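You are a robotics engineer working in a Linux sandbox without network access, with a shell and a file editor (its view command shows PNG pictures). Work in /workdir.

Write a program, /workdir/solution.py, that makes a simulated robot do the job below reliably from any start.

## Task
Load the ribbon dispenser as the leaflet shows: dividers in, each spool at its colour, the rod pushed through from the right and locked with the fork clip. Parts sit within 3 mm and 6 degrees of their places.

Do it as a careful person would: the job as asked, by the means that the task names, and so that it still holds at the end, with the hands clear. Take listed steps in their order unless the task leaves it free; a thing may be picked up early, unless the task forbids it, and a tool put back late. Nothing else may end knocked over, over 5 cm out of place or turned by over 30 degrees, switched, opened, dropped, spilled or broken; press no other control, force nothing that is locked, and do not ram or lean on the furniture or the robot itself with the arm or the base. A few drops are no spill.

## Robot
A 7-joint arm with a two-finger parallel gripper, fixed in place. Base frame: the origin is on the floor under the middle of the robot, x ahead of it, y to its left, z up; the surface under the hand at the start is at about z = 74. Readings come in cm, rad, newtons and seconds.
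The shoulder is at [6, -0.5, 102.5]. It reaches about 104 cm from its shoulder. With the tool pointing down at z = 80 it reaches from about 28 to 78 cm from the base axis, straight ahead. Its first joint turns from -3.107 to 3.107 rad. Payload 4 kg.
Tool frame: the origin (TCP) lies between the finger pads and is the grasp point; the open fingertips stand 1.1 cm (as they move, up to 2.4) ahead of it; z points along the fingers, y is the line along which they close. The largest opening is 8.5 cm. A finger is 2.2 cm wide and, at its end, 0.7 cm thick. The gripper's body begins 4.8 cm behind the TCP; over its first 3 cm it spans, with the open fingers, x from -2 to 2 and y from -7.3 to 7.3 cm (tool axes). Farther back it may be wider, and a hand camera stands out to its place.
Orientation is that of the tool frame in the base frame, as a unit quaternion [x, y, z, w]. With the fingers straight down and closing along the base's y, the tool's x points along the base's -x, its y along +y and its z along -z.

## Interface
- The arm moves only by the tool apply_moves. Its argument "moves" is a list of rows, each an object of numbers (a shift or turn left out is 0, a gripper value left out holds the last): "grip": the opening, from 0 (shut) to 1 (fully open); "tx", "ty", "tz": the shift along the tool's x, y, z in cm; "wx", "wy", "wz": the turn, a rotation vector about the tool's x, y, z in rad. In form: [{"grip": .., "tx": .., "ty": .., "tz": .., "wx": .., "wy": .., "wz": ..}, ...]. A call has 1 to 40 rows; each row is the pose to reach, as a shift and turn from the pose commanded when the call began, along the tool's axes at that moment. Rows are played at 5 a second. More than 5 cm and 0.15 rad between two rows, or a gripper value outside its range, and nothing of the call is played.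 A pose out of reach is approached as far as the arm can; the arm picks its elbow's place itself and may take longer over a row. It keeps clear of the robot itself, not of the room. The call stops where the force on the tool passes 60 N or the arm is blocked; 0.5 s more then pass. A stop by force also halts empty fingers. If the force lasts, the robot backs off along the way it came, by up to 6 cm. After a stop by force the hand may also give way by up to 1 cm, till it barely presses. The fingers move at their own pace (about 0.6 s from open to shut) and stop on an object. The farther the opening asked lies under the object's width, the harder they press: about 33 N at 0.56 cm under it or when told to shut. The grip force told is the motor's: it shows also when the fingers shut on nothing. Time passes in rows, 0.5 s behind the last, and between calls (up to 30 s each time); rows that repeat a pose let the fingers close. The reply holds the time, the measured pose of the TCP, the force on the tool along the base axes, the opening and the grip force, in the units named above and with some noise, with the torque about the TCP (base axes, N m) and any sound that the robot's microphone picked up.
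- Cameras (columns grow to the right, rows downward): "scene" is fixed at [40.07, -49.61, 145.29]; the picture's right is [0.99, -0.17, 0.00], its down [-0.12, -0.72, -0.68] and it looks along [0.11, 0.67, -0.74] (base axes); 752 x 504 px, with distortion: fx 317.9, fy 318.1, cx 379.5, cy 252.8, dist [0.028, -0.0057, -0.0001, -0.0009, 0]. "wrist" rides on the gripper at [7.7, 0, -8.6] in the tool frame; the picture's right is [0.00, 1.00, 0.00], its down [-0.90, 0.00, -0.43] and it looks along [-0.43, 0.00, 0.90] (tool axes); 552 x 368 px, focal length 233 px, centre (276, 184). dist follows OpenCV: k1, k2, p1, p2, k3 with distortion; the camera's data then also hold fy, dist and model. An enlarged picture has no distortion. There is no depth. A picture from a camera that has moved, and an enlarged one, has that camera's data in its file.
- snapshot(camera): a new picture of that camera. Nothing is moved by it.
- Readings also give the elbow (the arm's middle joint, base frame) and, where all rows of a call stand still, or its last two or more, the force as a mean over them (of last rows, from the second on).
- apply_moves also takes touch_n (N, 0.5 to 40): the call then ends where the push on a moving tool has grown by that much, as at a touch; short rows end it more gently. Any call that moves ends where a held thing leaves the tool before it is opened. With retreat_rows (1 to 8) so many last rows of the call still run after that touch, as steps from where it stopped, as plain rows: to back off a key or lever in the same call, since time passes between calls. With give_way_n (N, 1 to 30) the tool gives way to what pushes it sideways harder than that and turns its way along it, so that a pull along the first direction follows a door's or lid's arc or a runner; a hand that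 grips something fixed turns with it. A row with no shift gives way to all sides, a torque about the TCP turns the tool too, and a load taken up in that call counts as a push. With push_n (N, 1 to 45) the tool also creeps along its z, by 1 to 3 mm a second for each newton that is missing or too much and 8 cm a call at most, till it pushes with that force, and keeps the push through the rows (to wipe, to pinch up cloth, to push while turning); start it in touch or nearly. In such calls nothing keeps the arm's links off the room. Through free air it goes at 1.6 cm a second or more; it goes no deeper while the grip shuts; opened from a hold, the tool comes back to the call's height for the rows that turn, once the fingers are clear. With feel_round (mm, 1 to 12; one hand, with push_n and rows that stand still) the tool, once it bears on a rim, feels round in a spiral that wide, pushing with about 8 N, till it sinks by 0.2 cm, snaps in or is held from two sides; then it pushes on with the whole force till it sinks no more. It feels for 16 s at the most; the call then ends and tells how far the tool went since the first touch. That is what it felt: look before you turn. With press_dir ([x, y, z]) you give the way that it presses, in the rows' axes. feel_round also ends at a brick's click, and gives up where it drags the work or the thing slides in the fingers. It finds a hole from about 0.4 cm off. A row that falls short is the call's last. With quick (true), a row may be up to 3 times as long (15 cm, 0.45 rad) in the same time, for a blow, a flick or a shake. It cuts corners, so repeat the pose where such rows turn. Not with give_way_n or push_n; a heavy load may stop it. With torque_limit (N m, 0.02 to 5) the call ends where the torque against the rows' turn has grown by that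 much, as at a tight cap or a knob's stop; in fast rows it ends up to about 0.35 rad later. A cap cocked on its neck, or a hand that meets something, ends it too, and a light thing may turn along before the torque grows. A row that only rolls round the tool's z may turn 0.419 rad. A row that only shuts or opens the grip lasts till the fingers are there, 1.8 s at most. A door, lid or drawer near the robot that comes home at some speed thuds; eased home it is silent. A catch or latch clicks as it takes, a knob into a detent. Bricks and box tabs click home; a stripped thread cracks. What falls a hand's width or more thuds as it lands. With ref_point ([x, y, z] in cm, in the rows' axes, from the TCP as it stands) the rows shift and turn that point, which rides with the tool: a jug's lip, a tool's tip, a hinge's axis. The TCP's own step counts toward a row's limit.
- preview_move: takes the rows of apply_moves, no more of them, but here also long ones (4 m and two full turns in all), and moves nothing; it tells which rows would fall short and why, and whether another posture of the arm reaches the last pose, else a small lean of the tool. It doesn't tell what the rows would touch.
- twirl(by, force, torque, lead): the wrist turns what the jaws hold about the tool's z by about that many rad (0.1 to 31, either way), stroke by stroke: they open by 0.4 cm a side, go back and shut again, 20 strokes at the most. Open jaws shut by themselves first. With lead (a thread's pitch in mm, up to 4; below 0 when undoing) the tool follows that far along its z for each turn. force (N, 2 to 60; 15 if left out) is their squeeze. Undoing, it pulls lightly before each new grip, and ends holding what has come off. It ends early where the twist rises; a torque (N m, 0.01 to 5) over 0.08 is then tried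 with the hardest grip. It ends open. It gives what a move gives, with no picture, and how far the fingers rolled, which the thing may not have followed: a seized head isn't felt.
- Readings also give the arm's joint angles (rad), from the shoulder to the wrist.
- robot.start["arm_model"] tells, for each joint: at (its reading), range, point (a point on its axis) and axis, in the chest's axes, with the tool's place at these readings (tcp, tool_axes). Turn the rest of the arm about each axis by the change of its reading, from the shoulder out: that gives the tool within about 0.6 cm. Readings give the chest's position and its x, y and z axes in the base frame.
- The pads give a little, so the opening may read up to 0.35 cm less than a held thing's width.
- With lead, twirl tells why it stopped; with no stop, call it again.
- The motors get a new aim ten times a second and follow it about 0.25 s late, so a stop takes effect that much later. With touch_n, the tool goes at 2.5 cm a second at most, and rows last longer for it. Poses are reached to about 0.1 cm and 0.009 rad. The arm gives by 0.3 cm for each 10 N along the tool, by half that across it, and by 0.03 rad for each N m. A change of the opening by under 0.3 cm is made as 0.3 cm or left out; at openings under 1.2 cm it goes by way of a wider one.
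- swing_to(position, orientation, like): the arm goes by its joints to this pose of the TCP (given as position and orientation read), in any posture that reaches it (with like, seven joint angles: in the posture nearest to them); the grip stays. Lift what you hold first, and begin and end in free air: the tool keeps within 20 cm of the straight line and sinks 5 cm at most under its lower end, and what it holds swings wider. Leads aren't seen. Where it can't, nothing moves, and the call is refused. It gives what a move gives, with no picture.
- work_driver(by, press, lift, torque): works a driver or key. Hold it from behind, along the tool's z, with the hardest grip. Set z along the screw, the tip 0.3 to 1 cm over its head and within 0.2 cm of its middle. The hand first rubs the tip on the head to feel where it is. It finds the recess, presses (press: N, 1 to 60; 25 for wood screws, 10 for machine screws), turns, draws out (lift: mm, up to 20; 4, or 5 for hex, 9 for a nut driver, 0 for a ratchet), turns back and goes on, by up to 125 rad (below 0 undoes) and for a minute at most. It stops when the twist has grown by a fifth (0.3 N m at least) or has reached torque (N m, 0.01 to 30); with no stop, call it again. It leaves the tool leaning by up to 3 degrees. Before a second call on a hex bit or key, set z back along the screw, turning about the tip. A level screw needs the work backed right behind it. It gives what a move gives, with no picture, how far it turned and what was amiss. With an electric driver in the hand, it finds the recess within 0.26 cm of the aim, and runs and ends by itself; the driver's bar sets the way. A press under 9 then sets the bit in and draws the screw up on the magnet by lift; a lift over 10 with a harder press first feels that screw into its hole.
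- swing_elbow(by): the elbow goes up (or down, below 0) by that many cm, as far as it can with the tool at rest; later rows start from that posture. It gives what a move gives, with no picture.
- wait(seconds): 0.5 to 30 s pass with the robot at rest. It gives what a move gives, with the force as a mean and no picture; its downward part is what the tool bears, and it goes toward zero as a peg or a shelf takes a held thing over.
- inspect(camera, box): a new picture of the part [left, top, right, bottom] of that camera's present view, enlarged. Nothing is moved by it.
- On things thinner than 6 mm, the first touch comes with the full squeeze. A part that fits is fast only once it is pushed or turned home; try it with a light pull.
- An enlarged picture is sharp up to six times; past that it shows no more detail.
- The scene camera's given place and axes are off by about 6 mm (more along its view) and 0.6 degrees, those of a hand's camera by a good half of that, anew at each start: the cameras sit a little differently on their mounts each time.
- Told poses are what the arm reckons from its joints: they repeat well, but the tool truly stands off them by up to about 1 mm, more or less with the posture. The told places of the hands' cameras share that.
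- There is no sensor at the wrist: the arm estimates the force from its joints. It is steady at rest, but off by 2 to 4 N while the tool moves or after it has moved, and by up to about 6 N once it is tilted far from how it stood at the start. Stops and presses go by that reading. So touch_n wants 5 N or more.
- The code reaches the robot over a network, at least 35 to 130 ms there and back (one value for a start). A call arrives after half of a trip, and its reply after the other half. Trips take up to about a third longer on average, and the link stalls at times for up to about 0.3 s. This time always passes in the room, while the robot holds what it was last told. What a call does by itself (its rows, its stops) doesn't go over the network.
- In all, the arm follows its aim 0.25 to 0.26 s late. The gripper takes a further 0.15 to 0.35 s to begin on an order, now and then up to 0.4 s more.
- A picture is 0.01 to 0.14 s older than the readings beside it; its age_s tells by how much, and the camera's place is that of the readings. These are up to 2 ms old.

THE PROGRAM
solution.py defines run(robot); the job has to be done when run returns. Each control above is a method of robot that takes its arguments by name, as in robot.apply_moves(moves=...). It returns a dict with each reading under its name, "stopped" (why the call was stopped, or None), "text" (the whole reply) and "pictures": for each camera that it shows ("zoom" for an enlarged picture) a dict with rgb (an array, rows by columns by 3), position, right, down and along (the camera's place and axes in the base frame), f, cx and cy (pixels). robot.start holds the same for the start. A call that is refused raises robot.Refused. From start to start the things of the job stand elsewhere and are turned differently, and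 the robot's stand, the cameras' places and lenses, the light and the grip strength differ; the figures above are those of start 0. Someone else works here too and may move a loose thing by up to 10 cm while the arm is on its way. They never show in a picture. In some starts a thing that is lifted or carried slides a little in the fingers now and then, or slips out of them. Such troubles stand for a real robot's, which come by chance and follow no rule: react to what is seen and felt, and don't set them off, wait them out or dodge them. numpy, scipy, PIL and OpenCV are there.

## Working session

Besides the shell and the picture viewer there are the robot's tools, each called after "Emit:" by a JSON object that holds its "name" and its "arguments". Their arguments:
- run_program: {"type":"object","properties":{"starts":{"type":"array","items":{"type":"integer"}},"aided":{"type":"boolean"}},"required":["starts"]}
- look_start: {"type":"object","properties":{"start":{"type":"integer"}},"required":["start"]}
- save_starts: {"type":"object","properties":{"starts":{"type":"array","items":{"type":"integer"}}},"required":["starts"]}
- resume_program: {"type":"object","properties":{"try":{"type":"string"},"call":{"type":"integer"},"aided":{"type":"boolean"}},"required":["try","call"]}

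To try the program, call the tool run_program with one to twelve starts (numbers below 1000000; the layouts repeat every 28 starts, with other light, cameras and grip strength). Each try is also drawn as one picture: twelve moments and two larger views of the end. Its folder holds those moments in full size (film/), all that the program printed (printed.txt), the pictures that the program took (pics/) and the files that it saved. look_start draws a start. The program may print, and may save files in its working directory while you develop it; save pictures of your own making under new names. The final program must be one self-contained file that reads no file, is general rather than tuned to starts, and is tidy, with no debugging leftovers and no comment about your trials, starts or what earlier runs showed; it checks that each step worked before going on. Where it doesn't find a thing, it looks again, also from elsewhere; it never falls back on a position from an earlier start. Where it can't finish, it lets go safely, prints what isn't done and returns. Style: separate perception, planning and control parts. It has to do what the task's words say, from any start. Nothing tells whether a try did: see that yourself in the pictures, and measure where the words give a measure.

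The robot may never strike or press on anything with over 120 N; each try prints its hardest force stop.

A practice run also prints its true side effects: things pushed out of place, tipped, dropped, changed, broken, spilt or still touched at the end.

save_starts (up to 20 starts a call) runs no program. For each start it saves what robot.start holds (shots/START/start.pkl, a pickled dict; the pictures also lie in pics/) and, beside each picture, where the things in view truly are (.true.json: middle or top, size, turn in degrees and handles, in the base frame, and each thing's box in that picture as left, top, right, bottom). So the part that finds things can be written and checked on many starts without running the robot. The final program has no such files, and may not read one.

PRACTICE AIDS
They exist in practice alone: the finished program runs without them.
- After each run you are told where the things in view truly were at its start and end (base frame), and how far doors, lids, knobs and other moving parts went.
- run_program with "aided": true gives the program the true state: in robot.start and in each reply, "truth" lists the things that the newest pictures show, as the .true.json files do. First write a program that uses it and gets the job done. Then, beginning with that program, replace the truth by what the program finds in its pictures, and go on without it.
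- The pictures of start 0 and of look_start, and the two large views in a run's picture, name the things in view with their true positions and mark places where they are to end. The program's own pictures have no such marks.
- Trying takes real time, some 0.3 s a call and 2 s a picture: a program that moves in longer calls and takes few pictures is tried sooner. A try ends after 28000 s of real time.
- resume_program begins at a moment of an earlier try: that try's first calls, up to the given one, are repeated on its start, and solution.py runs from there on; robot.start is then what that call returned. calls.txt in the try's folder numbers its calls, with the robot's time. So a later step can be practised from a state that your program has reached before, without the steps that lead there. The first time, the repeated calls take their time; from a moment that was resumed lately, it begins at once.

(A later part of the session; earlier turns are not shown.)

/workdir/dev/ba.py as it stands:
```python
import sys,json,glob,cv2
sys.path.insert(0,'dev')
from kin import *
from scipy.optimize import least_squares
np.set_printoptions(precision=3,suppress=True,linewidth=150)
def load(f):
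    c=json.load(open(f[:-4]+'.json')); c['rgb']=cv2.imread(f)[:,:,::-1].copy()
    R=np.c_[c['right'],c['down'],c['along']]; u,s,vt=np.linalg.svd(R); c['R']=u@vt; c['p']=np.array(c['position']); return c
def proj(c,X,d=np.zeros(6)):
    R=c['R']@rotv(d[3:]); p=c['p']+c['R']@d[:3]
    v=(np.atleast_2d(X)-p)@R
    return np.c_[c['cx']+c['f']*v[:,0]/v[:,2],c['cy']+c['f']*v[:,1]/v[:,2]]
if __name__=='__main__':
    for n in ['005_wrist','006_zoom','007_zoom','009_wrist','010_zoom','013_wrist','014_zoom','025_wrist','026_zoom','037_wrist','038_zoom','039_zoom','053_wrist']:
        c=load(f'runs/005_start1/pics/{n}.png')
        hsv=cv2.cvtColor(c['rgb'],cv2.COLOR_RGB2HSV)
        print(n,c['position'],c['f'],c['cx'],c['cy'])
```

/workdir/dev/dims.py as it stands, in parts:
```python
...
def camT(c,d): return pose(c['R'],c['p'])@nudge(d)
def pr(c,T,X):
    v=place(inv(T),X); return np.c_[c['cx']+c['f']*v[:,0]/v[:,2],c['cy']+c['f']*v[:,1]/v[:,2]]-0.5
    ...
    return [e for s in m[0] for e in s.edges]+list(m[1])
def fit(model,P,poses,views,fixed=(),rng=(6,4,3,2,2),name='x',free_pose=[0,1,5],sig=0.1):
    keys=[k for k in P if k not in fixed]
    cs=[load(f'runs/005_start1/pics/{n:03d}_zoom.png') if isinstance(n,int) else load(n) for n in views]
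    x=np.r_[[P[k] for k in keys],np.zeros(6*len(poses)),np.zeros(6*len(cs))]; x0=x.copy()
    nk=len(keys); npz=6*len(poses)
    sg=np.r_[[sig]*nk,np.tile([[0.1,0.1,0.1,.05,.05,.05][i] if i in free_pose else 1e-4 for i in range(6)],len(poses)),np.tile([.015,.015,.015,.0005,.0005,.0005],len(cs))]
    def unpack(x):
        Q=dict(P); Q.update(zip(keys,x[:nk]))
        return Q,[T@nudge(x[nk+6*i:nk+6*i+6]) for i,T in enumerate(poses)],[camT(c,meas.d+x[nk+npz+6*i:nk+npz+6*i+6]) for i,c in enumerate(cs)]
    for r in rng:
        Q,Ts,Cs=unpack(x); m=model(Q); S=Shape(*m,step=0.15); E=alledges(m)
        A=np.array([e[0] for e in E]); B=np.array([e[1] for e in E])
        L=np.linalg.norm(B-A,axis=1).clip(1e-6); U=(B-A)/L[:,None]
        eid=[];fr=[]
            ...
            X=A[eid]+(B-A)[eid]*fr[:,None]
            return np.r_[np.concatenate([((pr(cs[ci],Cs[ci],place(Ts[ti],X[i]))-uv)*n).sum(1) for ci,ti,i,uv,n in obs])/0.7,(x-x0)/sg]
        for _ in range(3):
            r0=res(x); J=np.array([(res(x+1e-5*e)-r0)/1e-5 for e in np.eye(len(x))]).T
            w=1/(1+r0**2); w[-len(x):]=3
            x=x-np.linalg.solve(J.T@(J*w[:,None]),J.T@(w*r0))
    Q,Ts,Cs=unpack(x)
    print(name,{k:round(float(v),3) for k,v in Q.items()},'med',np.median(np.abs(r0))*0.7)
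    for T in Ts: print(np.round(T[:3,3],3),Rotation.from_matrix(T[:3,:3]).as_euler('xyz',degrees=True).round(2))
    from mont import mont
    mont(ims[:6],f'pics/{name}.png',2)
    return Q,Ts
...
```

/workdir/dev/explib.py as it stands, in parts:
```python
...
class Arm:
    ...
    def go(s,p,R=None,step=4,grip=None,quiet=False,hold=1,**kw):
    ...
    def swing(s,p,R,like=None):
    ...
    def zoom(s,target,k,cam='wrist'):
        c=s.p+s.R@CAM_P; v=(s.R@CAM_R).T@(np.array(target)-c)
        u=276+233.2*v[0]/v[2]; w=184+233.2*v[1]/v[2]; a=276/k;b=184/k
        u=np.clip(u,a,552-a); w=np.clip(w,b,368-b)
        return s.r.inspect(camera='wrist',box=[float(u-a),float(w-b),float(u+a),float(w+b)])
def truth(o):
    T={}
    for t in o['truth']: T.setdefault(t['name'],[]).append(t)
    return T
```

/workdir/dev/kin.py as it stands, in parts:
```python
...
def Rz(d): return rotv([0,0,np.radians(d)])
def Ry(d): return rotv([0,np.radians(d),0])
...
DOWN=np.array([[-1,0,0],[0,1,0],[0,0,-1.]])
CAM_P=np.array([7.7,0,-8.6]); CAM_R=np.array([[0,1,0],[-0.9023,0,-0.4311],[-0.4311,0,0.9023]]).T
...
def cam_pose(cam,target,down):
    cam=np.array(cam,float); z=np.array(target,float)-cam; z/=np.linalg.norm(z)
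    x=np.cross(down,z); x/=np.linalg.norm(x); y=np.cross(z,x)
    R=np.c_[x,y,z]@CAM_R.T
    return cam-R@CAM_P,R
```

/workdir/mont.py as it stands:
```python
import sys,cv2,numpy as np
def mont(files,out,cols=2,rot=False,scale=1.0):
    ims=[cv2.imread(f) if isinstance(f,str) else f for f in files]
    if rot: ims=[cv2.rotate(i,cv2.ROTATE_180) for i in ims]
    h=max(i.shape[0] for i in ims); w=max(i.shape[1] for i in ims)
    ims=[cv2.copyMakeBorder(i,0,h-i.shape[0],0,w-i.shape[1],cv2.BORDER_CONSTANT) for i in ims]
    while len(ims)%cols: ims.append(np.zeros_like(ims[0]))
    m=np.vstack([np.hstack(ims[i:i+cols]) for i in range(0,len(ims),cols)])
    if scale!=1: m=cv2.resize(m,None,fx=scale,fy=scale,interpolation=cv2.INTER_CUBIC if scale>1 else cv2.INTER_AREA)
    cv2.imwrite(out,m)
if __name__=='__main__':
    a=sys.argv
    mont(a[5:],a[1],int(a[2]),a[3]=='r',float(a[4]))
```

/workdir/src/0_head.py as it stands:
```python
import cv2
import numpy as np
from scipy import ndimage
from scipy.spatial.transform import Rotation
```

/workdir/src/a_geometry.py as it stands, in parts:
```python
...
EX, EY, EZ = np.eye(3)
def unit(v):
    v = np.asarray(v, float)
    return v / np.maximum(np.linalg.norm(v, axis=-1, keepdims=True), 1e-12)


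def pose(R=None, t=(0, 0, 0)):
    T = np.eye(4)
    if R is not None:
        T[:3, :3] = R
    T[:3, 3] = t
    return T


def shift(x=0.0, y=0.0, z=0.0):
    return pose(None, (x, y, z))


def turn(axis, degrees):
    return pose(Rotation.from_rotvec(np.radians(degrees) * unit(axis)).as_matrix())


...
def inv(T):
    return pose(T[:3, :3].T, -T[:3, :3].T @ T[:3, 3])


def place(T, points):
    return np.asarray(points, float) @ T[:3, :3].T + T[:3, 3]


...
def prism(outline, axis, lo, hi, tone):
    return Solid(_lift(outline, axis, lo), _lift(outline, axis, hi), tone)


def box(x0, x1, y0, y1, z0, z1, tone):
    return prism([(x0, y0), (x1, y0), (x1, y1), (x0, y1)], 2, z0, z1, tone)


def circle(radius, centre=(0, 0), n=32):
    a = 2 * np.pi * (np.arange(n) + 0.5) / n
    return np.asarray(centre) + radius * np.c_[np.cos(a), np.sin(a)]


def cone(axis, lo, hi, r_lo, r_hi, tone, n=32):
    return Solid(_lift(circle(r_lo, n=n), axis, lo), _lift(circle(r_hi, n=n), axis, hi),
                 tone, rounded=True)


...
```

View /workdir/pics/a.png

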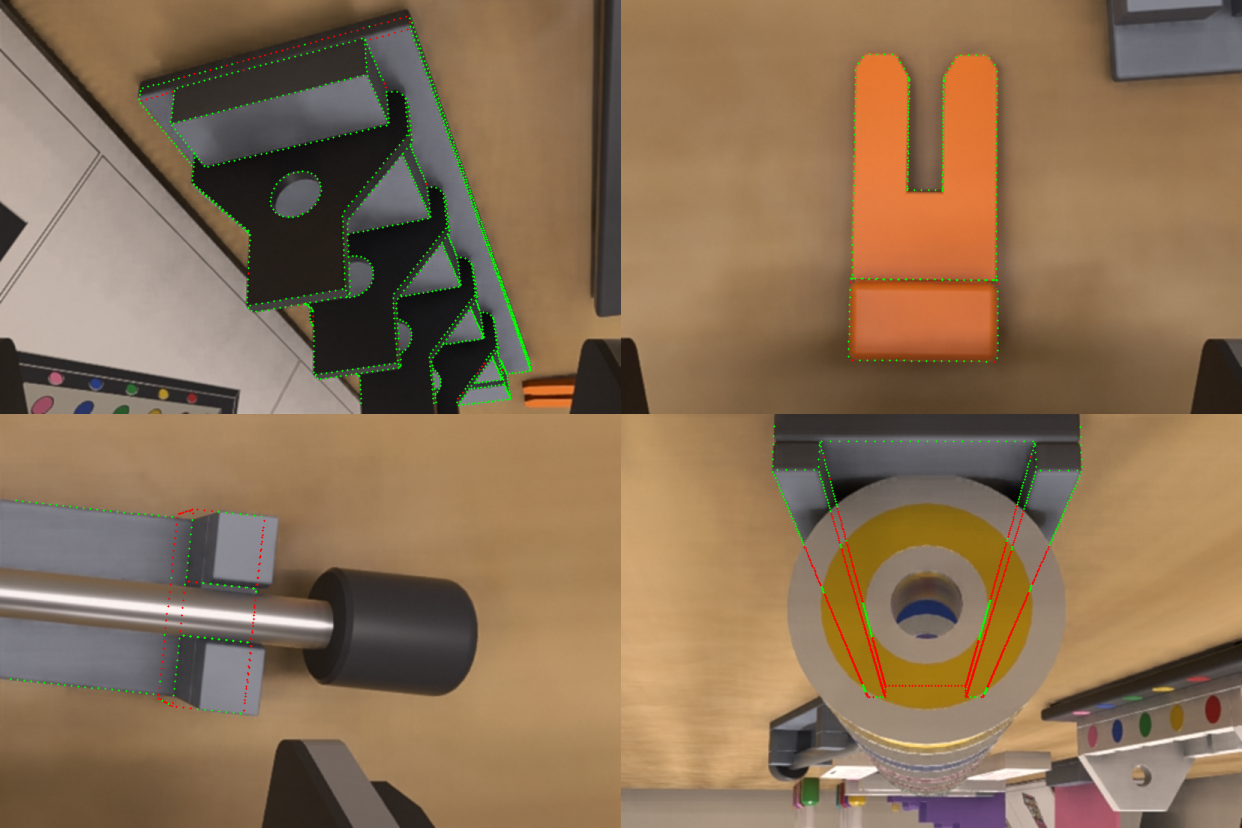

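```bash
cd /workdir; sed -e "s/def fit(model,P,poses,views,/def fit(model,P,poses,views,/" -i dev/dims.py
python3 - <<'EOF'
s=open('/workdir/dev/dims.py').read()
s=s.replace("np.zeros(6*len(cs))]; x0","np.zeros(6*len(cs)+6)]; x0").replace("len(cs))]\n    def unpack","len(cs)),np.array([.3,.3,.3,.006,.006,.006])*GL]\n    def unpack").replace("meas.d+x[nk","meas.d+x[-6:]+x[nk").replace("free_pose=[0,1,5],sig=0.1)","free_pose=[0,1,5],sig=0.1,GL=1e-4,VS=1)").replace("np.tile([.015,.015,.015,.0005,.0005,.0005]","np.tile(VS*np.array([.015,.015,.015,.0005,.0005,.0005])").replace("    for T in Ts: print(","    if GL>0.1: print('cam',meas.d+x[-6:]); print(x[nk+npz:-6].reshape(-1,6)*[1,1,1,57,57,57])\n    for T in Ts: print(")
open('/workdir/dev/dims.py','w').write(s)
EOF
cat > dev/dims3.py <<'EOF'
from dims import *
P={'w': 3.4, 'fl': 1.335, 'sh': 2.804, 'tw': 1.403, 'top': 5.708, 'bw': 4.508, 'b0': -9.818, 'b1': 10.413, 'bz': 0.76, 'yo': 7.711, 'yi': 6.915, 'f1': 8.988, 'wi': 2.994, 'sw': 2.809, 'g0': 0.894, 'g1': 2.081, 'gy0': 8.212, 'gy1': 8.638, 'gz': 4.003, 'sp': 1.55, 'pitch': 2.844, 'slot': 0.473, 'bt': 2.808, 'cz': 0.3, 'cy': 0.091, 'bi': 2.605, 'hz': 3.872, 'hr': 0.597, 'dr': 0.746, 'dz': 1.976, 'dr2': 0.576, 'dx': 4.013, 'dr3': 0.478}
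fit(disp,P,[pose(meas.Q,meas.O)],[7,10,20,26,32,39,6,14,38,40,'runs/005_start1/pics/053_wrist.png','runs/004_start1/pics/009_zoom.png','runs/004_start1/pics/013_zoom.png'],name='disp',rng=(5,4,3,3,2,2),fixed=('cz','top'),GL=1,VS=2,free_pose=[0,1,2,5])
EOF
python3 dev/dims3.py
cat > dev/e3.py <<'EOF'
def run(robot):
    a=Arm(robot); R=Rz(180)@DOWN
    a.go([40,17,100],quiet=True); a.swing([56,22,92],R)
    for g in (1,0.6,0.3,0):
        a.go([56,22,82],grip=g,quiet=True,hold=5); robot.snapshot(camera='wrist'); print(g,a.o['width'])
    for yaw in (0,90):
        a.go([56,22,92],Rz(180+yaw)@DOWN,quiet=True,grip=0.4)
        c=robot.start['pictures']['scene']; v=np.array([56,22,99])-c['position']; u=c['cx']+c['f']*(v@c['right'])/(v@c['along']); w=c['cy']+c['f']*(v@c['down'])/(v@c['along'])
        robot.inspect(camera='scene',box=[u-94,w-63,u+94,w+63])
    a.go([56,22,77.2],R,grip=0,hold=4)
    for z in (76.6,76.4,76.3,76.2,76.1,76.0,75.9):
        a.go([56,22,z],R,hold=3)
    a.go([56,22,85],R)
EOF
cat dev/kin.py dev/explib.py dev/e3.py > solution.py
```

```text
disp {'w': 3.371, 'fl': 1.369, 'sh': 2.84, 'tw': 1.392, 'top': 5.708, 'bw': 4.455, 'b0': -9.737, 'b1': 10.276, 'bz': 0.81, 'yo': 7.648, 'yi': 6.861, 'f1': 8.918, 'wi': 2.969, 'sw': 2.84, 'g0': 0.892, 'g1': 2.068, 'gy0': 8.151, 'gy1': 8.571, 'gz': 4.006, 'sp': 1.61, 'pitch': 2.823, 'slot': 0.47, 'bt': 2.836, 'cz': 0.3, 'cy': 0.084, 'bi': 2.582, 'hz': 3.886, 'hr': 0.583, 'dr': 0.738, 'dz': 2.023, 'dr2': 0.573, 'dx': 3.979, 'dr3': 0.476} med 0.27673570943903886
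cam [ 0.16   0.017  0.203  0.001  0.    -0.   ]
[[ 0.01  -0.029 -0.013  0.006  0.008  0.021]
 [ 0.079 -0.01  -0.007 -0.018  0.081  0.024]
 [-0.016 -0.007 -0.002  0.025 -0.059 -0.025]
 [-0.035 -0.016  0.012 -0.043 -0.048 -0.011]
 [-0.06   0.011  0.014 -0.065  0.002 -0.105]
 [ 0.001  0.005 -0.009  0.043  0.006  0.021]
 [ 0.003 -0.03  -0.007  0.015  0.034  0.035]
 [-0.052 -0.024 -0.01   0.009 -0.081  0.04 ]
 [-0.003  0.005 -0.014  0.029  0.003 -0.026]
 [-0.01   0.003 -0.     0.001  0.028 -0.034]
 [ 0.015  0.095 -0.021 -0.125  0.045  0.024]
 [ 0.035 -0.007  0.006  0.063 -0.002  0.005]
 [ 0.034  0.004  0.052  0.067 -0.022  0.03 ]]
[61.562 -6.285 73.99 ] [ 0.   -0.   -4.04]
```

Emit:
{"name": "run_program", "arguments": {"starts": [1]}}

```text
start 1: the program ran to its end; ended at 39 s after 23 calls; force stops 0; side effects: none; picture: runs/006_start1/film.png
truly, at the start (base frame, cm): white ribbon dispenser middle [61.6, -5.9, 76.9], turned -94.0 degrees; red ribbon spool middle [46.4, 1.4, 77.1], turned -169.0 degrees; yellow ribbon spool middle [43.2, 17.3, 77.1], turned -169.0 degrees; green ribbon spool middle [47.4, -3.9, 77.1], turned -169.0 degrees; blue ribbon spool middle [44.3, 12.0, 77.1], turned -169.0 degrees; pink ribbon spool middle [45.3, 6.7, 77.1], turned -169.0 degrees; black divider middle [73.6, 2.5, 77.3], turned -90.0 degrees; black divider middle [73.6, -2.0, 77.3], turned -90.0 degrees; black divider middle [73.6, -6.5, 77.3], turned -90.0 degrees; black divider middle [73.6, -11.0, 77.3], turned -90.0 degrees; orange fork clip middle [67.7, 13.4, 74.5], turned 175.0 degrees; spindle rod middle [44.5, -21.1, 76.5], turned -10.0 degrees; spool rest middle [45.3, 6.7, 74.6], turned -79.0 degrees
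truly, at the end (base frame, cm): white ribbon dispenser middle [61.6, -5.9, 76.9], turned -94.0 degrees; red ribbon spool middle [46.4, 1.4, 77.1], turned -169.0 degrees; yellow ribbon spool middle [43.2, 17.3, 77.1], turned -169.0 degrees; green ribbon spool middle [47.4, -3.9, 77.1], turned -169.0 degrees; blue ribbon spool middle [44.3, 12.0, 77.1], turned -169.0 degrees; pink ribbon spool middle [45.3, 6.7, 77.1], turned -169.0 degrees; black divider middle [73.6, 2.5, 77.3], turned -90.0 degrees; black divider middle [73.6, -2.0, 77.3], turned -90.0 degrees; black divider middle [73.6, -6.5, 77.3], turned -90.0 degrees; black divider middle [73.6, -11.0, 77.3], turned -90.0 degrees; orange fork clip middle [67.7, 13.4, 74.5], turned 175.0 degrees; spindle rod middle [44.5, -21.1, 76.5], turned -10.0 degrees; spool rest middle [45.3, 6.7, 74.6], turned -79.0 degrees; divider rest middle [73.6, -2.0, 74.9], turned -90.0 degrees; pink sweet roll middle [49.8, 57.0, 77.8], turned -90.0 degrees; blue sweet roll middle [40.8, 57.0, 77.8], turned -90.0 degrees
10.0 cmd [56 22 92] at [56.01, 21.99, 92.02] F [2.4, -0.6, -0.7] M [0.21, 0.44, 0.1] w 8.52 0.1 q [ 0.48  0.66  0.12  1.33 -0.08  1.16 -0.35] None []
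1 8.52
0.6 5.12
0.3 2.52
0 0.0
28.0 cmd [56.  22.  77.2] at [55.98, 21.96, 77.18] F [0.3, -1.2, 0.6] M [0.18, 0.07, 0.01] w 0.0 19.0 q [ 0.48  0.86  0.12  1.48 -0.13  0.81 -0.31] None ['mean force: [0.69, -1.12, 1.03]']
29.4 cmd [56.  22.  76.6] at [56.03, 21.99, 76.55] F [0.7, -1.2, 1.5] M [0.33, 0.1, 0.12] w 0.0 18.6 q [ 0.48  0.87  0.12  1.48 -0.13  0.8  -0.31] None ['mean force: [0.71, -1.08, 1.38]']
30.9 cmd [56.  22.  76.4] at [56.03, 21.99, 76.38] F [0.7, -0.7, 1.4] M [0.17, 0.13, 0.09] w 0.0 19.5 q [ 0.48  0.87  0.12  1.48 -0.13  0.79 -0.31] None ['mean force: [0.58, -0.66, 1.56]']
32.3 cmd [56.  22.  76.3] at [56.03, 21.99, 76.37] F [0.0, -0.9, 3.9] M [0.17, 0.14, 0.09] w 0.0 18.4 q [ 0.48  0.87  0.12  1.48 -0.13  0.79 -0.31] None ['mean force: [0.06, -0.89, 3.52]']
33.7 cmd [56.  22.  76.2] at [56.03, 21.99, 76.37] F [-0.5, -1.2, 5.8] M [0.16, 0.16, 0.1] w 0.0 18.6 q [ 0.48  0.87  0.12  1.48 -0.13  0.79 -0.31] None ['mean force: [-0.55, -1.15, 5.66]']
35.1 cmd [56.  22.  76.1] at [56.03, 21.99, 76.37] F [-1.1, -1.4, 7.4] M [0.15, 0.18, 0.1] w 0.0 18.3 q [ 0.48  0.87  0.12  1.48 -0.13  0.79 -0.31] None ['mean force: [-1.14, -1.42, 7.4]']
36.5 cmd [56. 22. 76.] at [56.03, 21.99, 76.37] F [-1.7, -1.6, 9.2] M [0.12, 0.19, 0.1] w 0.0 18.9 q [ 0.48  0.87  0.12  1.48 -0.13  0.79 -0.31] None ['mean force: [-1.74, -1.69, 9.2]']
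38.0 cmd [56.  22.  75.9] at [56.03, 21.99, 76.37] F [-2.4, -2.0, 10.9] M [0.14, 0.19, 0.09] w 0.0 18.6 q [ 0.48  0.87  0.12  1.48 -0.13  0.79 -0.31] None ['mean force: [-2.31, -1.93, 10.83]']
39.4 cmd [56. 22. 85.] at [56.02, 22.02, 85.04] F [-0.3, -1.2, 0.0] M [0.45, 0.02, 0.02] w 0.0 18.0 q [ 0.49  0.74  0.13  1.42 -0.11  0.98 -0.33] None []
```

```bash
cd /workdir; python3 -c "
import cv2,numpy as np,glob
from mont import mont
f=sorted(glob.glob('runs/006_start1/pics/*.png'))[2:]
print(f)
mont([(255*(cv2.imread(x)/255.)**0.6).astype(np.uint8) for x in f],'pics/a.png',3)"
```

```text
['runs/006_start1/pics/005_wrist.png', 'runs/006_start1/pics/007_wrist.png', 'runs/006_start1/pics/010_wrist.png', 'runs/006_start1/pics/012_wrist.png', 'runs/006_start1/pics/014_zoom.png', 'runs/006_start1/pics/017_zoom.png']
```

View /workdir/pics/a.png

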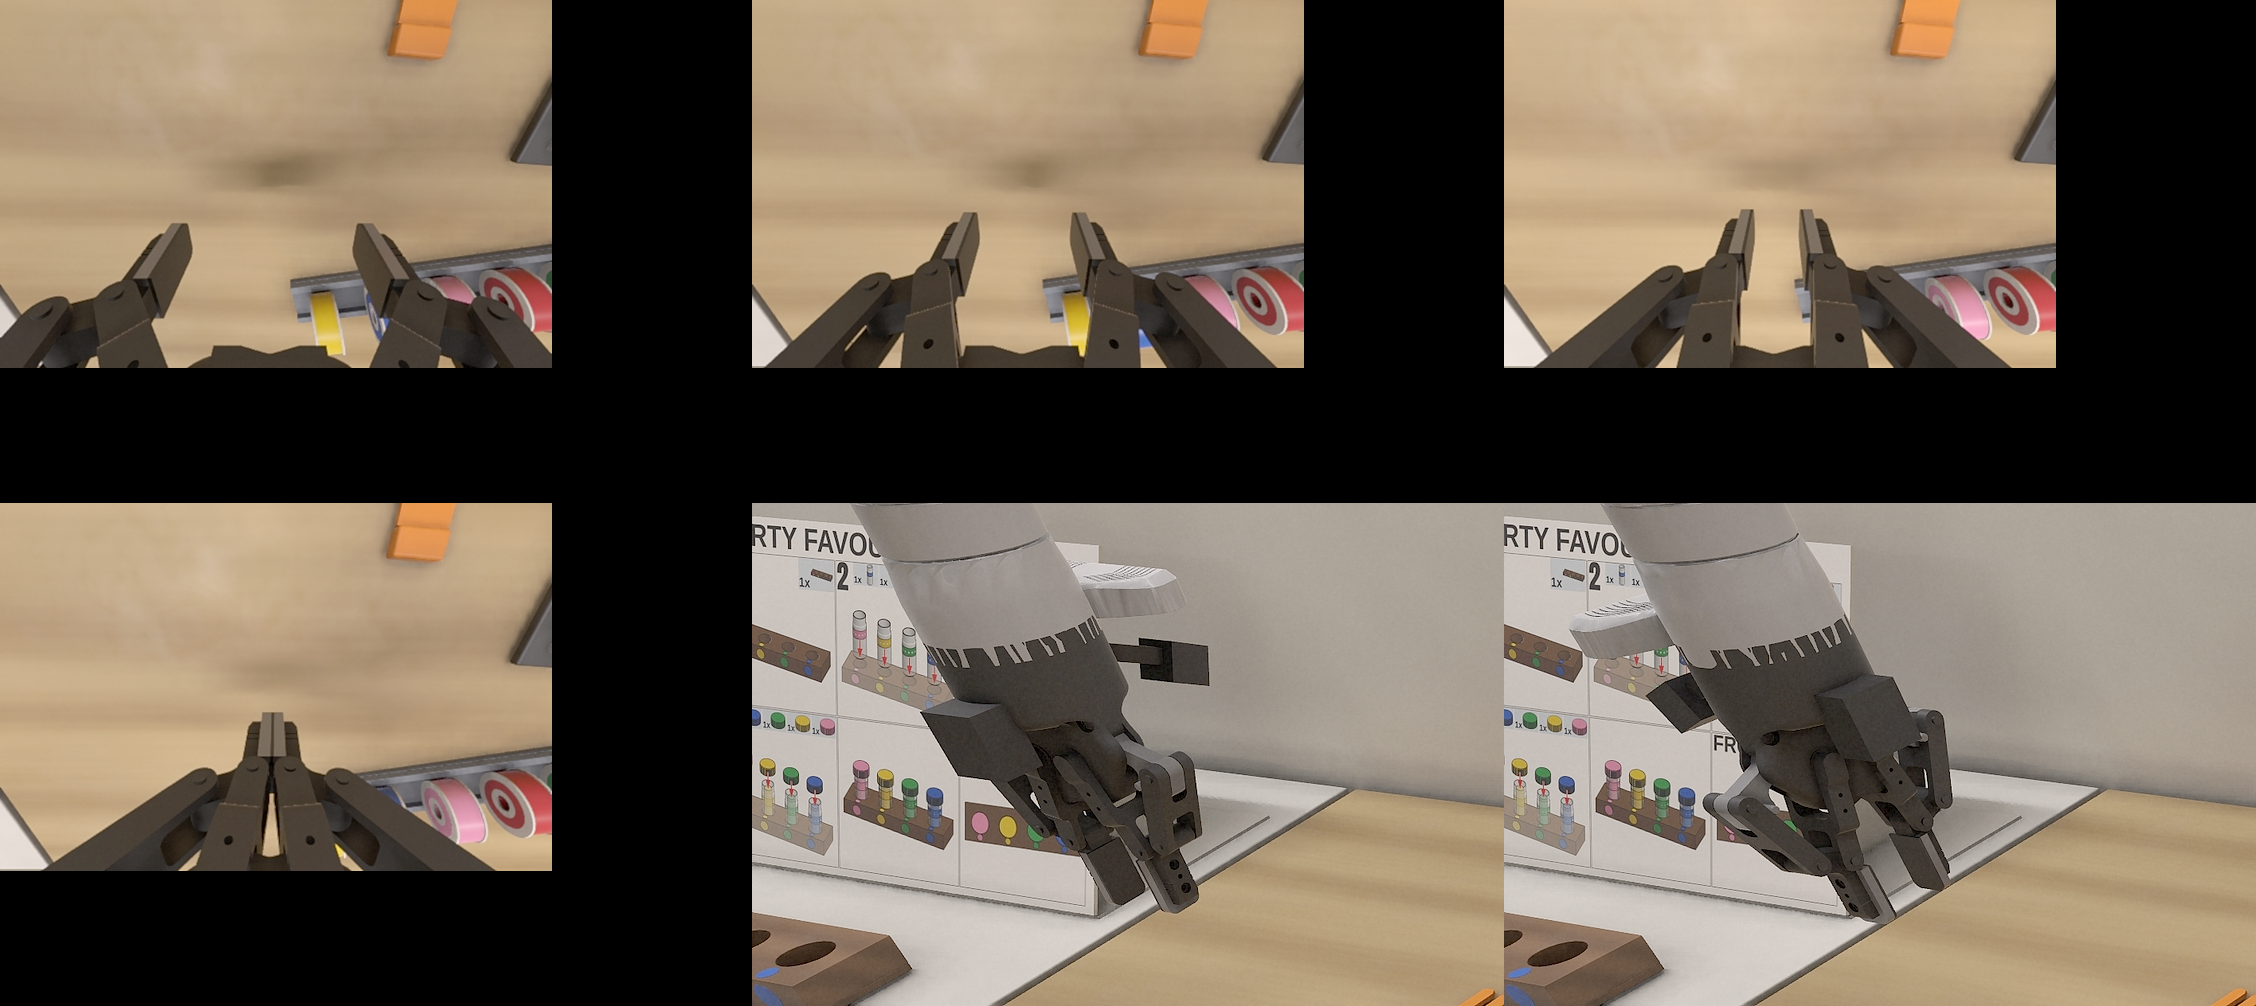

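```bash
cd /workdir; cat > dev/hand.py <<'EOF'
from dims import *
from mont import mont
def finger_reach(w): return np.sqrt(5.75**2-(w/2-0.57)**2)-3.3
def link(a,b,half,x):
    a,b=np.array(a),np.array(b); d=unit(b-a)*half; n=np.array([-d[1],d[0]])
    return prism([a-d+n,b+d+n,b+d-n,a-d-n],0,-x,x,'hand')
def hand(w):
    tip=finger_reach(w); h=w/2; S=[]
    for s in(-1,1):
        m=lambda pts:[(s*a,b) for a,b in pts]
        S+=[box(-1.1,1.1,s*h,s*(h+.7),tip-3.75,tip,'hand'),
            prism(m([(h+.7,tip-.3),(h+1.25,tip-1.5),(h+1.4,tip-3.75),(h+.7,tip-3.75)]),0,-.8,.8,'hand'),
            link((s*1.32,-7.75),(s*(h+.75),tip-4.45),.6,1.95),
            link((s*(h+.75),tip-4.45),(s*(h+2.55),tip-5.1),.6,1.35),
            link((s*(h+2.55),tip-5.1),(s*(5.6+h/7),-6.3-h/2),.65,1.35)]
    S+=[box(-2.2,2.2,-3.8,3.8,-10,-6.4,'hand'),cone(2,-13,-8.2,4.2,3.6,'hand',12),cone(2,-31,-13,4.8,4.6,'hand',12),
        box(6.3,9.9,-1.7,1.7,-12,-8.3,'hand'),box(-7.3,-3.5,-1.7,1.7,-10.8,-7,'hand'),box(3,7.3,-4.6,4.6,-16.5,-13.7,'hand')]
    return S
if __name__=='__main__':
    import glob
    ims=[]
    for f,w,T in [('005_wrist',8.52,0),('010_wrist',2.52,0),('014_zoom',3.4,180),('017_zoom',3.4,270)]:
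        c=load(f'runs/006_start1/pics/{f}.png'); im=(255*(c['rgb'][:,:,::-1]/255.)**0.6).astype(np.uint8).copy()
        if T: Tt=shift(56,22,92)@turn(EZ,T)@turn(EY,180); C=camT(c,np.zeros(6))
        else: Tt=shift(56,22,82)@turn(EZ,180)@turn(EY,180); C=camT(c,meas.d)
        for s in hand(w)[:(11 if not T else 99)]:
            for a,b,*_ in s.edges:
                X=place(Tt,[a,b])
                if (place(inv(C),X)[:,2]<1).any(): continue
                uv=pr(c,C,X); cv2.line(im,tuple(uv[0].round().astype(int).tolist()),tuple(uv[1].round().astype(int).tolist()),(0,255,0),1)
        ims.append(im)
    mont(ims,'pics/a.png',2)
EOF
python3 dev/hand.py
```

```text
(no output)
```

View /workdir/pics/a.png

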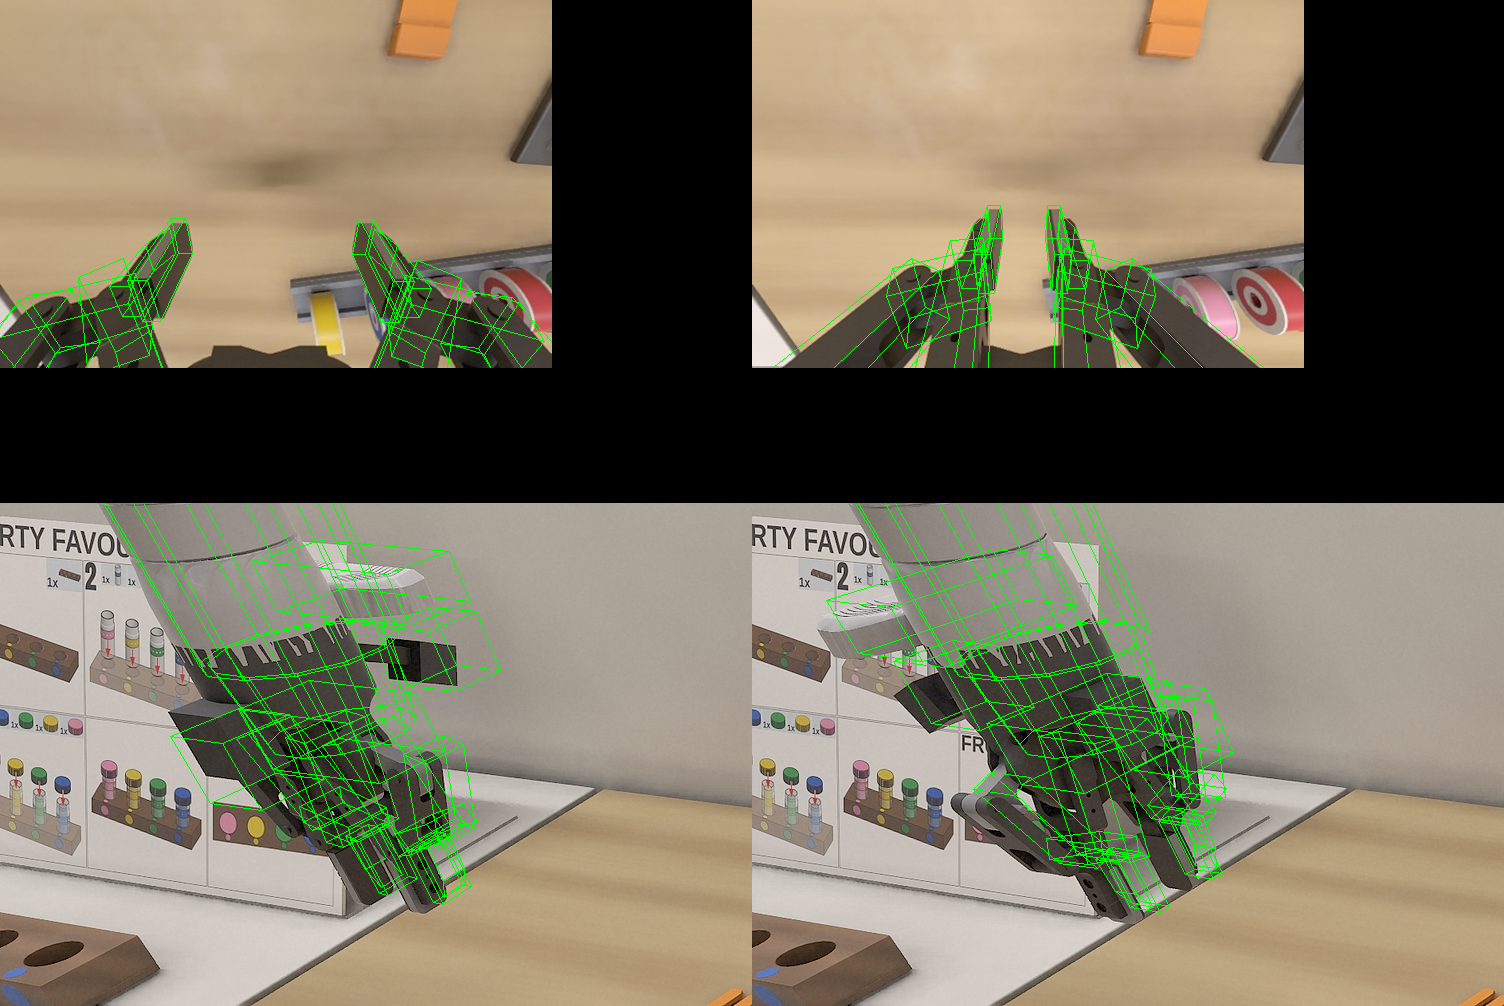

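```bash
cd /workdir; cat > dev/t2.py <<'EOF'
import pickle,numpy as np,cv2
from scipy.spatial.transform import Rotation as Rot
np.set_printoptions(precision=2,suppress=True,linewidth=170)
for s in range(28):
    d=pickle.load(open(f'shots/{s}/start.pkl','rb'))
    R=Rot.from_quat(d['orientation']).as_matrix(); w=d['pictures']['wrist']
    g=cv2.GaussianBlur(w['rgb'].astype(np.float32).max(2),(0,0),0.6)
    out=[]
    for x0,x1 in((165,200),(350,385)):
        m=g[205:250,x0:x1]<75; rows=np.where(m.sum(1)>=6)[0]; top=205+rows[0] if len(rows) else -1
        r=g[top+14,x0:x1+5]<75; c=np.where(r)[0]
        out+=[int(top),int(x0+(c[-1] if x0<200 else c[0])) if len(c) else -1]
    print(s,R.T@(w['position']-d['position']),np.round(np.degrees(R.T@w['right']),1)[[0,2]],out)
EOF
python3 dev/t2.py
```

```text
0 [ 7.82 -0.07 -8.53] [0. 0.] [221, 190, 221, 361]
1 [ 7.79 -0.07 -8.53] [ 0.1 -0.1] [224, 204, 224, 355]
2 [ 7.79  0.06 -8.54] [0.1 0. ] [229, 202, 205, 372]
3 [ 7.77  0.1  -8.56] [0. 0.] [227, 188, 228, 358]
4 [ 7.65 -0.08 -8.53] [-0.1  0. ] [220, 187, 214, 354]
5 [ 7.59 -0.06 -8.57] [-0.  -0.1] [219, 192, 219, 354]
6 [ 7.79  0.03 -8.54] [-0.  -0.1] [222, 203, 222, 362]
7 [ 7.55  0.08 -8.51] [-0.   0.1] [223, 198, 223, 350]
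8 [ 7.63  0.08 -8.55] [ 0.  -0.1] [213, 187, 231, 371]
9 [ 7.75  0.06 -8.58] [-0. -0.] [205, 197, 230, 363]
10 [ 7.77 -0.07 -8.53] [0.1 0. ] [229, 184, 229, 350]
11 [ 7.81 -0.05 -8.53] [ 0.1 -0. ] [222, 190, 221, 362]
12 [ 7.67 -0.16 -8.56] [0. 0.] [221, 193, 205, 364]
13 [ 7.71 -0.12 -8.52] [0.1 0. ] [226, 188, 228, 358]
14 [ 7.82 -0.05 -8.52] [-0.1 -0.1] [205, 198, 226, 360]
15 [ 7.65  0.08 -8.54] [ 0.1 -0. ] [223, 196, 223, 358]
16 [ 7.74 -0.15 -8.55] [0.1 0.1] [226, 191, 226, 351]
17 [ 7.65 -0.11 -8.58] [ 0.  -0.1] [226, 194, 226, 354]
18 [ 7.59 -0.03 -8.54] [0.1 0. ] [216, 197, 217, 358]
19 [ 7.65  0.12 -8.54] [-0.1 -0. ] [206, 189, 226, 367]
20 [ 7.62  0.12 -8.5 ] [0. 0.] [228, 191, 227, 360]
21 [ 7.61  0.09 -8.55] [-0.1 -0.1] [221, 197, 221, 358]
22 [ 7.7   0.14 -8.53] [0.1 0. ] [225, 192, 225, 356]
23 [ 7.76 -0.07 -8.57] [-0.  -0.1] [229, 191, 229, 365]
24 [ 7.57  0.04 -8.55] [-0.1  0. ] [205, 179, 218, 353]
25 [ 7.71  0.16 -8.55] [-0.  0.] [233, 193, 232, 363]
26 [ 7.57 -0.08 -8.54] [ 0.1 -0.1] [222, 187, 222, 353]
27 [ 7.68  0.13 -8.56] [ 0. -0.] [218, 193, 217, 355]
```

```bash
cd /workdir
cat > dev/t3.py <<'EOF'
import pickle,numpy as np,cv2,json,sys
sys.path.insert(0,'.')
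from mont import mont
ims=[]
for s in [2,4,7,9,12,17,18,20,21,22,25,26]:
    d=pickle.load(open(f'shots/{s}/start.pkl','rb')); c=d['pictures']['scene']
    k=3.6
    Y,X=np.meshgrid(np.arange(75,-75,-1/k),np.arange(105,30,-1/k))
    P=np.stack([X,Y,74+0*X],-1)-c['position']; v=np.stack([P@c['right'],P@c['down'],P@c['along']],-1)
    uv=cv2.projectPoints(v.reshape(-1,1,3),np.zeros(3),np.zeros(3),np.array([[c['f'],0,c['cx']],[0,c['fy'],c['cy']],[0,0,1]]),c['dist'])[0].reshape(*X.shape,2).astype(np.float32)
    im=cv2.remap(c['rgb'][:,:,::-1],uv,None,cv2.INTER_LINEAR)
    px=lambda x,y:(int((75-y)*k),int((105-x)*k))
    for x in range(40,101,10): cv2.line(im,px(x,75),px(x,70),(0,0,255),1); cv2.putText(im,str(x),px(x,70),0,0.35,(0,0,255))
    for y in range(-70,71,10): cv2.line(im,px(30,y),px(32,y),(0,0,255),1); cv2.putText(im,str(y),px(32,y+2),0,0.3,(0,0,255))
    t=json.load(open(f'shots/{s}/pics/000_scene.true.json'))['things']
    for x in t:
        if x['name']=='leaflet': print(s,x)
    D=t[0]; a=np.radians(D['yaw']); u=np.array([np.cos(a),np.sin(a)]); p=np.array(D['centre'][:2])
    cv2.line(im,px(*(p+10*u)),px(*(p+42*u)),(255,0,0),1); cv2.circle(im,px(*(p+28*u)),3,(255,0,0))
    cv2.putText(im,str(s),(250,20),0,0.7,(0,0,255),2); ims.append(im)
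mont(ims,'pics/a.png',3)
EOF
python3 dev/t3.py
```

```text
(no output)
```

View /workdir/pics/a.png

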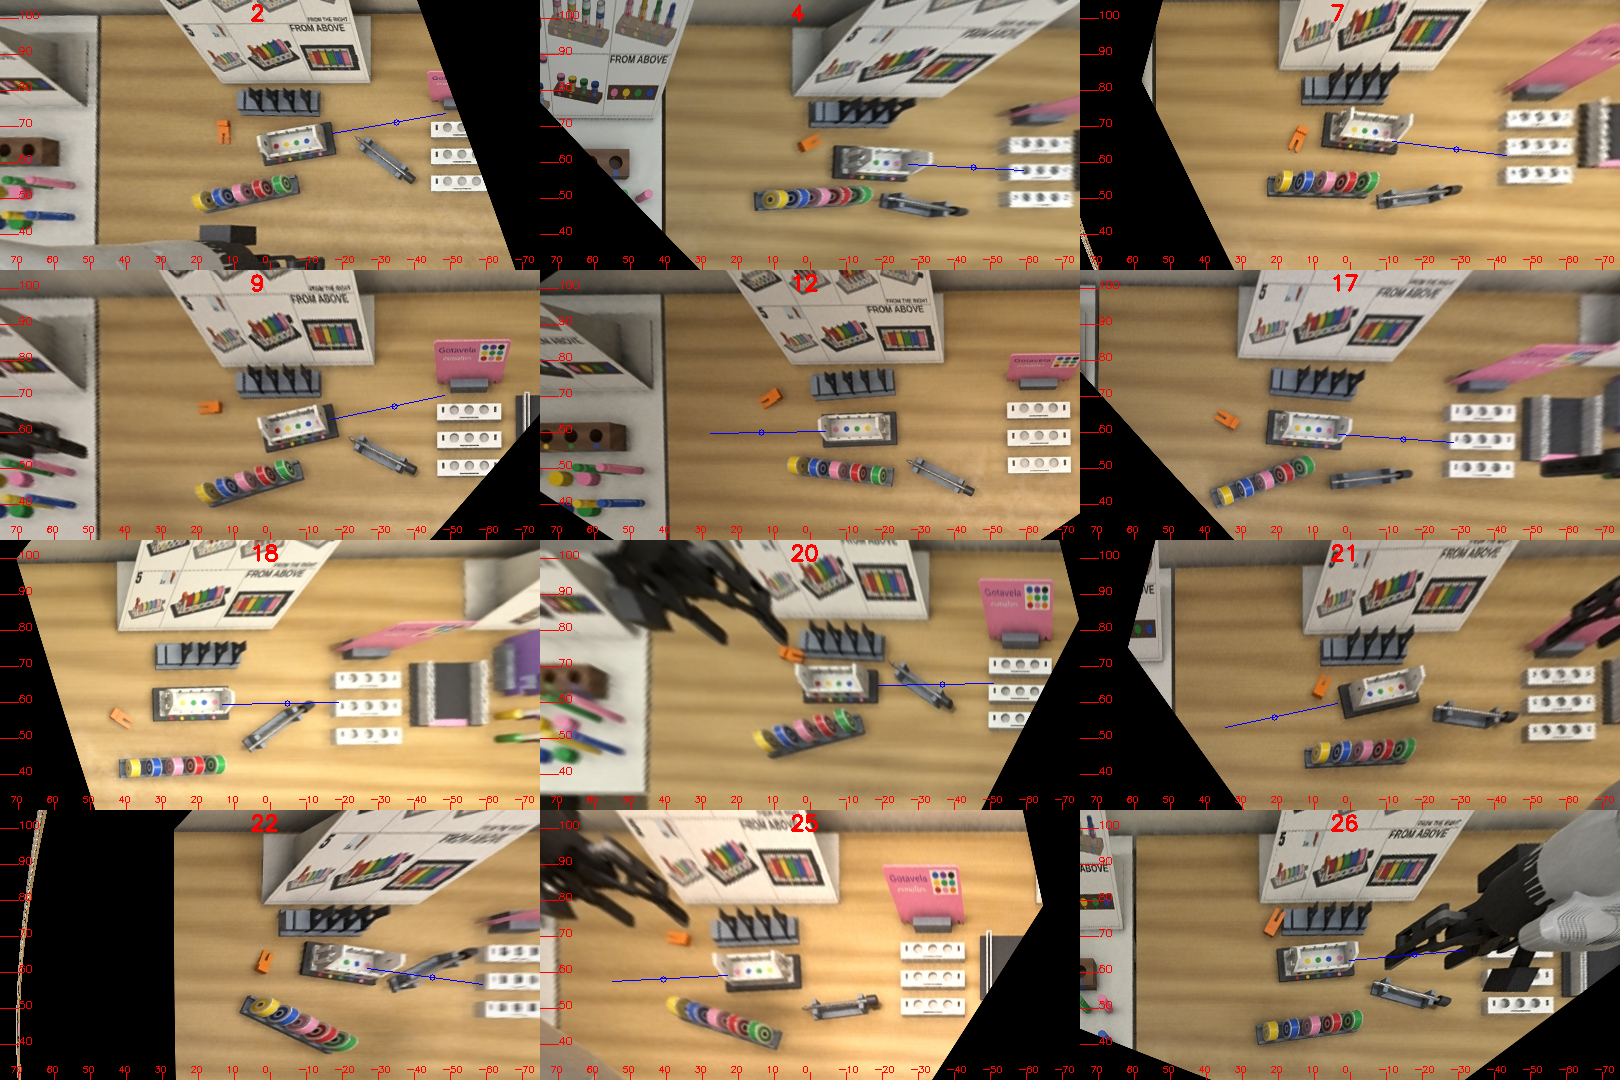

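```bash
cd /workdir
cat > dev/e4.py <<'EOF'
import pickle
def run(robot):
    a=Arm(robot); T=truth(robot.start); t=T['white ribbon dispenser'][0]
    yaw=(t['yaw']+90+90)%180-90
    D=np.array([*t['centre'][:2],74]); Q=Rz(yaw); data=[]
    W=lambda x,y,z: D+Q@np.array([x,y,z])
    def keep(o,tag): data.append(dict(tag=tag,pic=list(o['pictures'].values())[0],o={k:a.o[k] for k in('position','orientation','width','joint angles')},keys=list(o)))
    a.show=lambda *x:None
    def look(yw,tilt,dist,zs=(1.8,),tg=(0,0,2)):
        R=Q@Rz(yw)@Ry(tilt)@DOWN; c=W(*tg)-dist*(R@CAM_R[:,2]); a.go(c-R@CAM_P,R,hold=2)
        for z in zs: keep(a.zoom(W(*tg),z),'disp')
    a.go([a.p[0],a.p[1],max(a.p[2],100)]); p,R=cam_pose([57,D[1],118],[57,D[1],74],[-1,0,0]); a.swing(p,R)
    keep(robot.snapshot(camera='wrist'),'over')
    look(180,25.5,20); look(180,0,21); look(100,0,21); look(90,25.5,20);look(90,-35,19,(3,),(0,-7,3))
    a.go(a.p+[0,0,8]);look(180,0,24,()); look(260,0,21); look(270,25.5,20); look(270,-35,19,(3,),(0,7,3))
    a.go(a.p+[0,0,8]);look(180,0,24,()); look(180,55,21,(1.8,))
    a.go([50,D[1],100],Rz(180)@DOWN); a.go([42,D[1]-5,100],hold=2)
    for g in (1,0.6,0.3):
        a.go(a.p,grip=g,hold=5); keep(robot.inspect(camera='wrist',box=[276-120,180,276+120,340]),'pad')
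    pickle.dump(dict(data=data,truth=robot.start['truth']),open('data.pkl','wb')); print(data[0]['keys'])
EOF
cat dev/kin.py dev/explib.py dev/e4.py > solution.py
```

```text
(no output)
```

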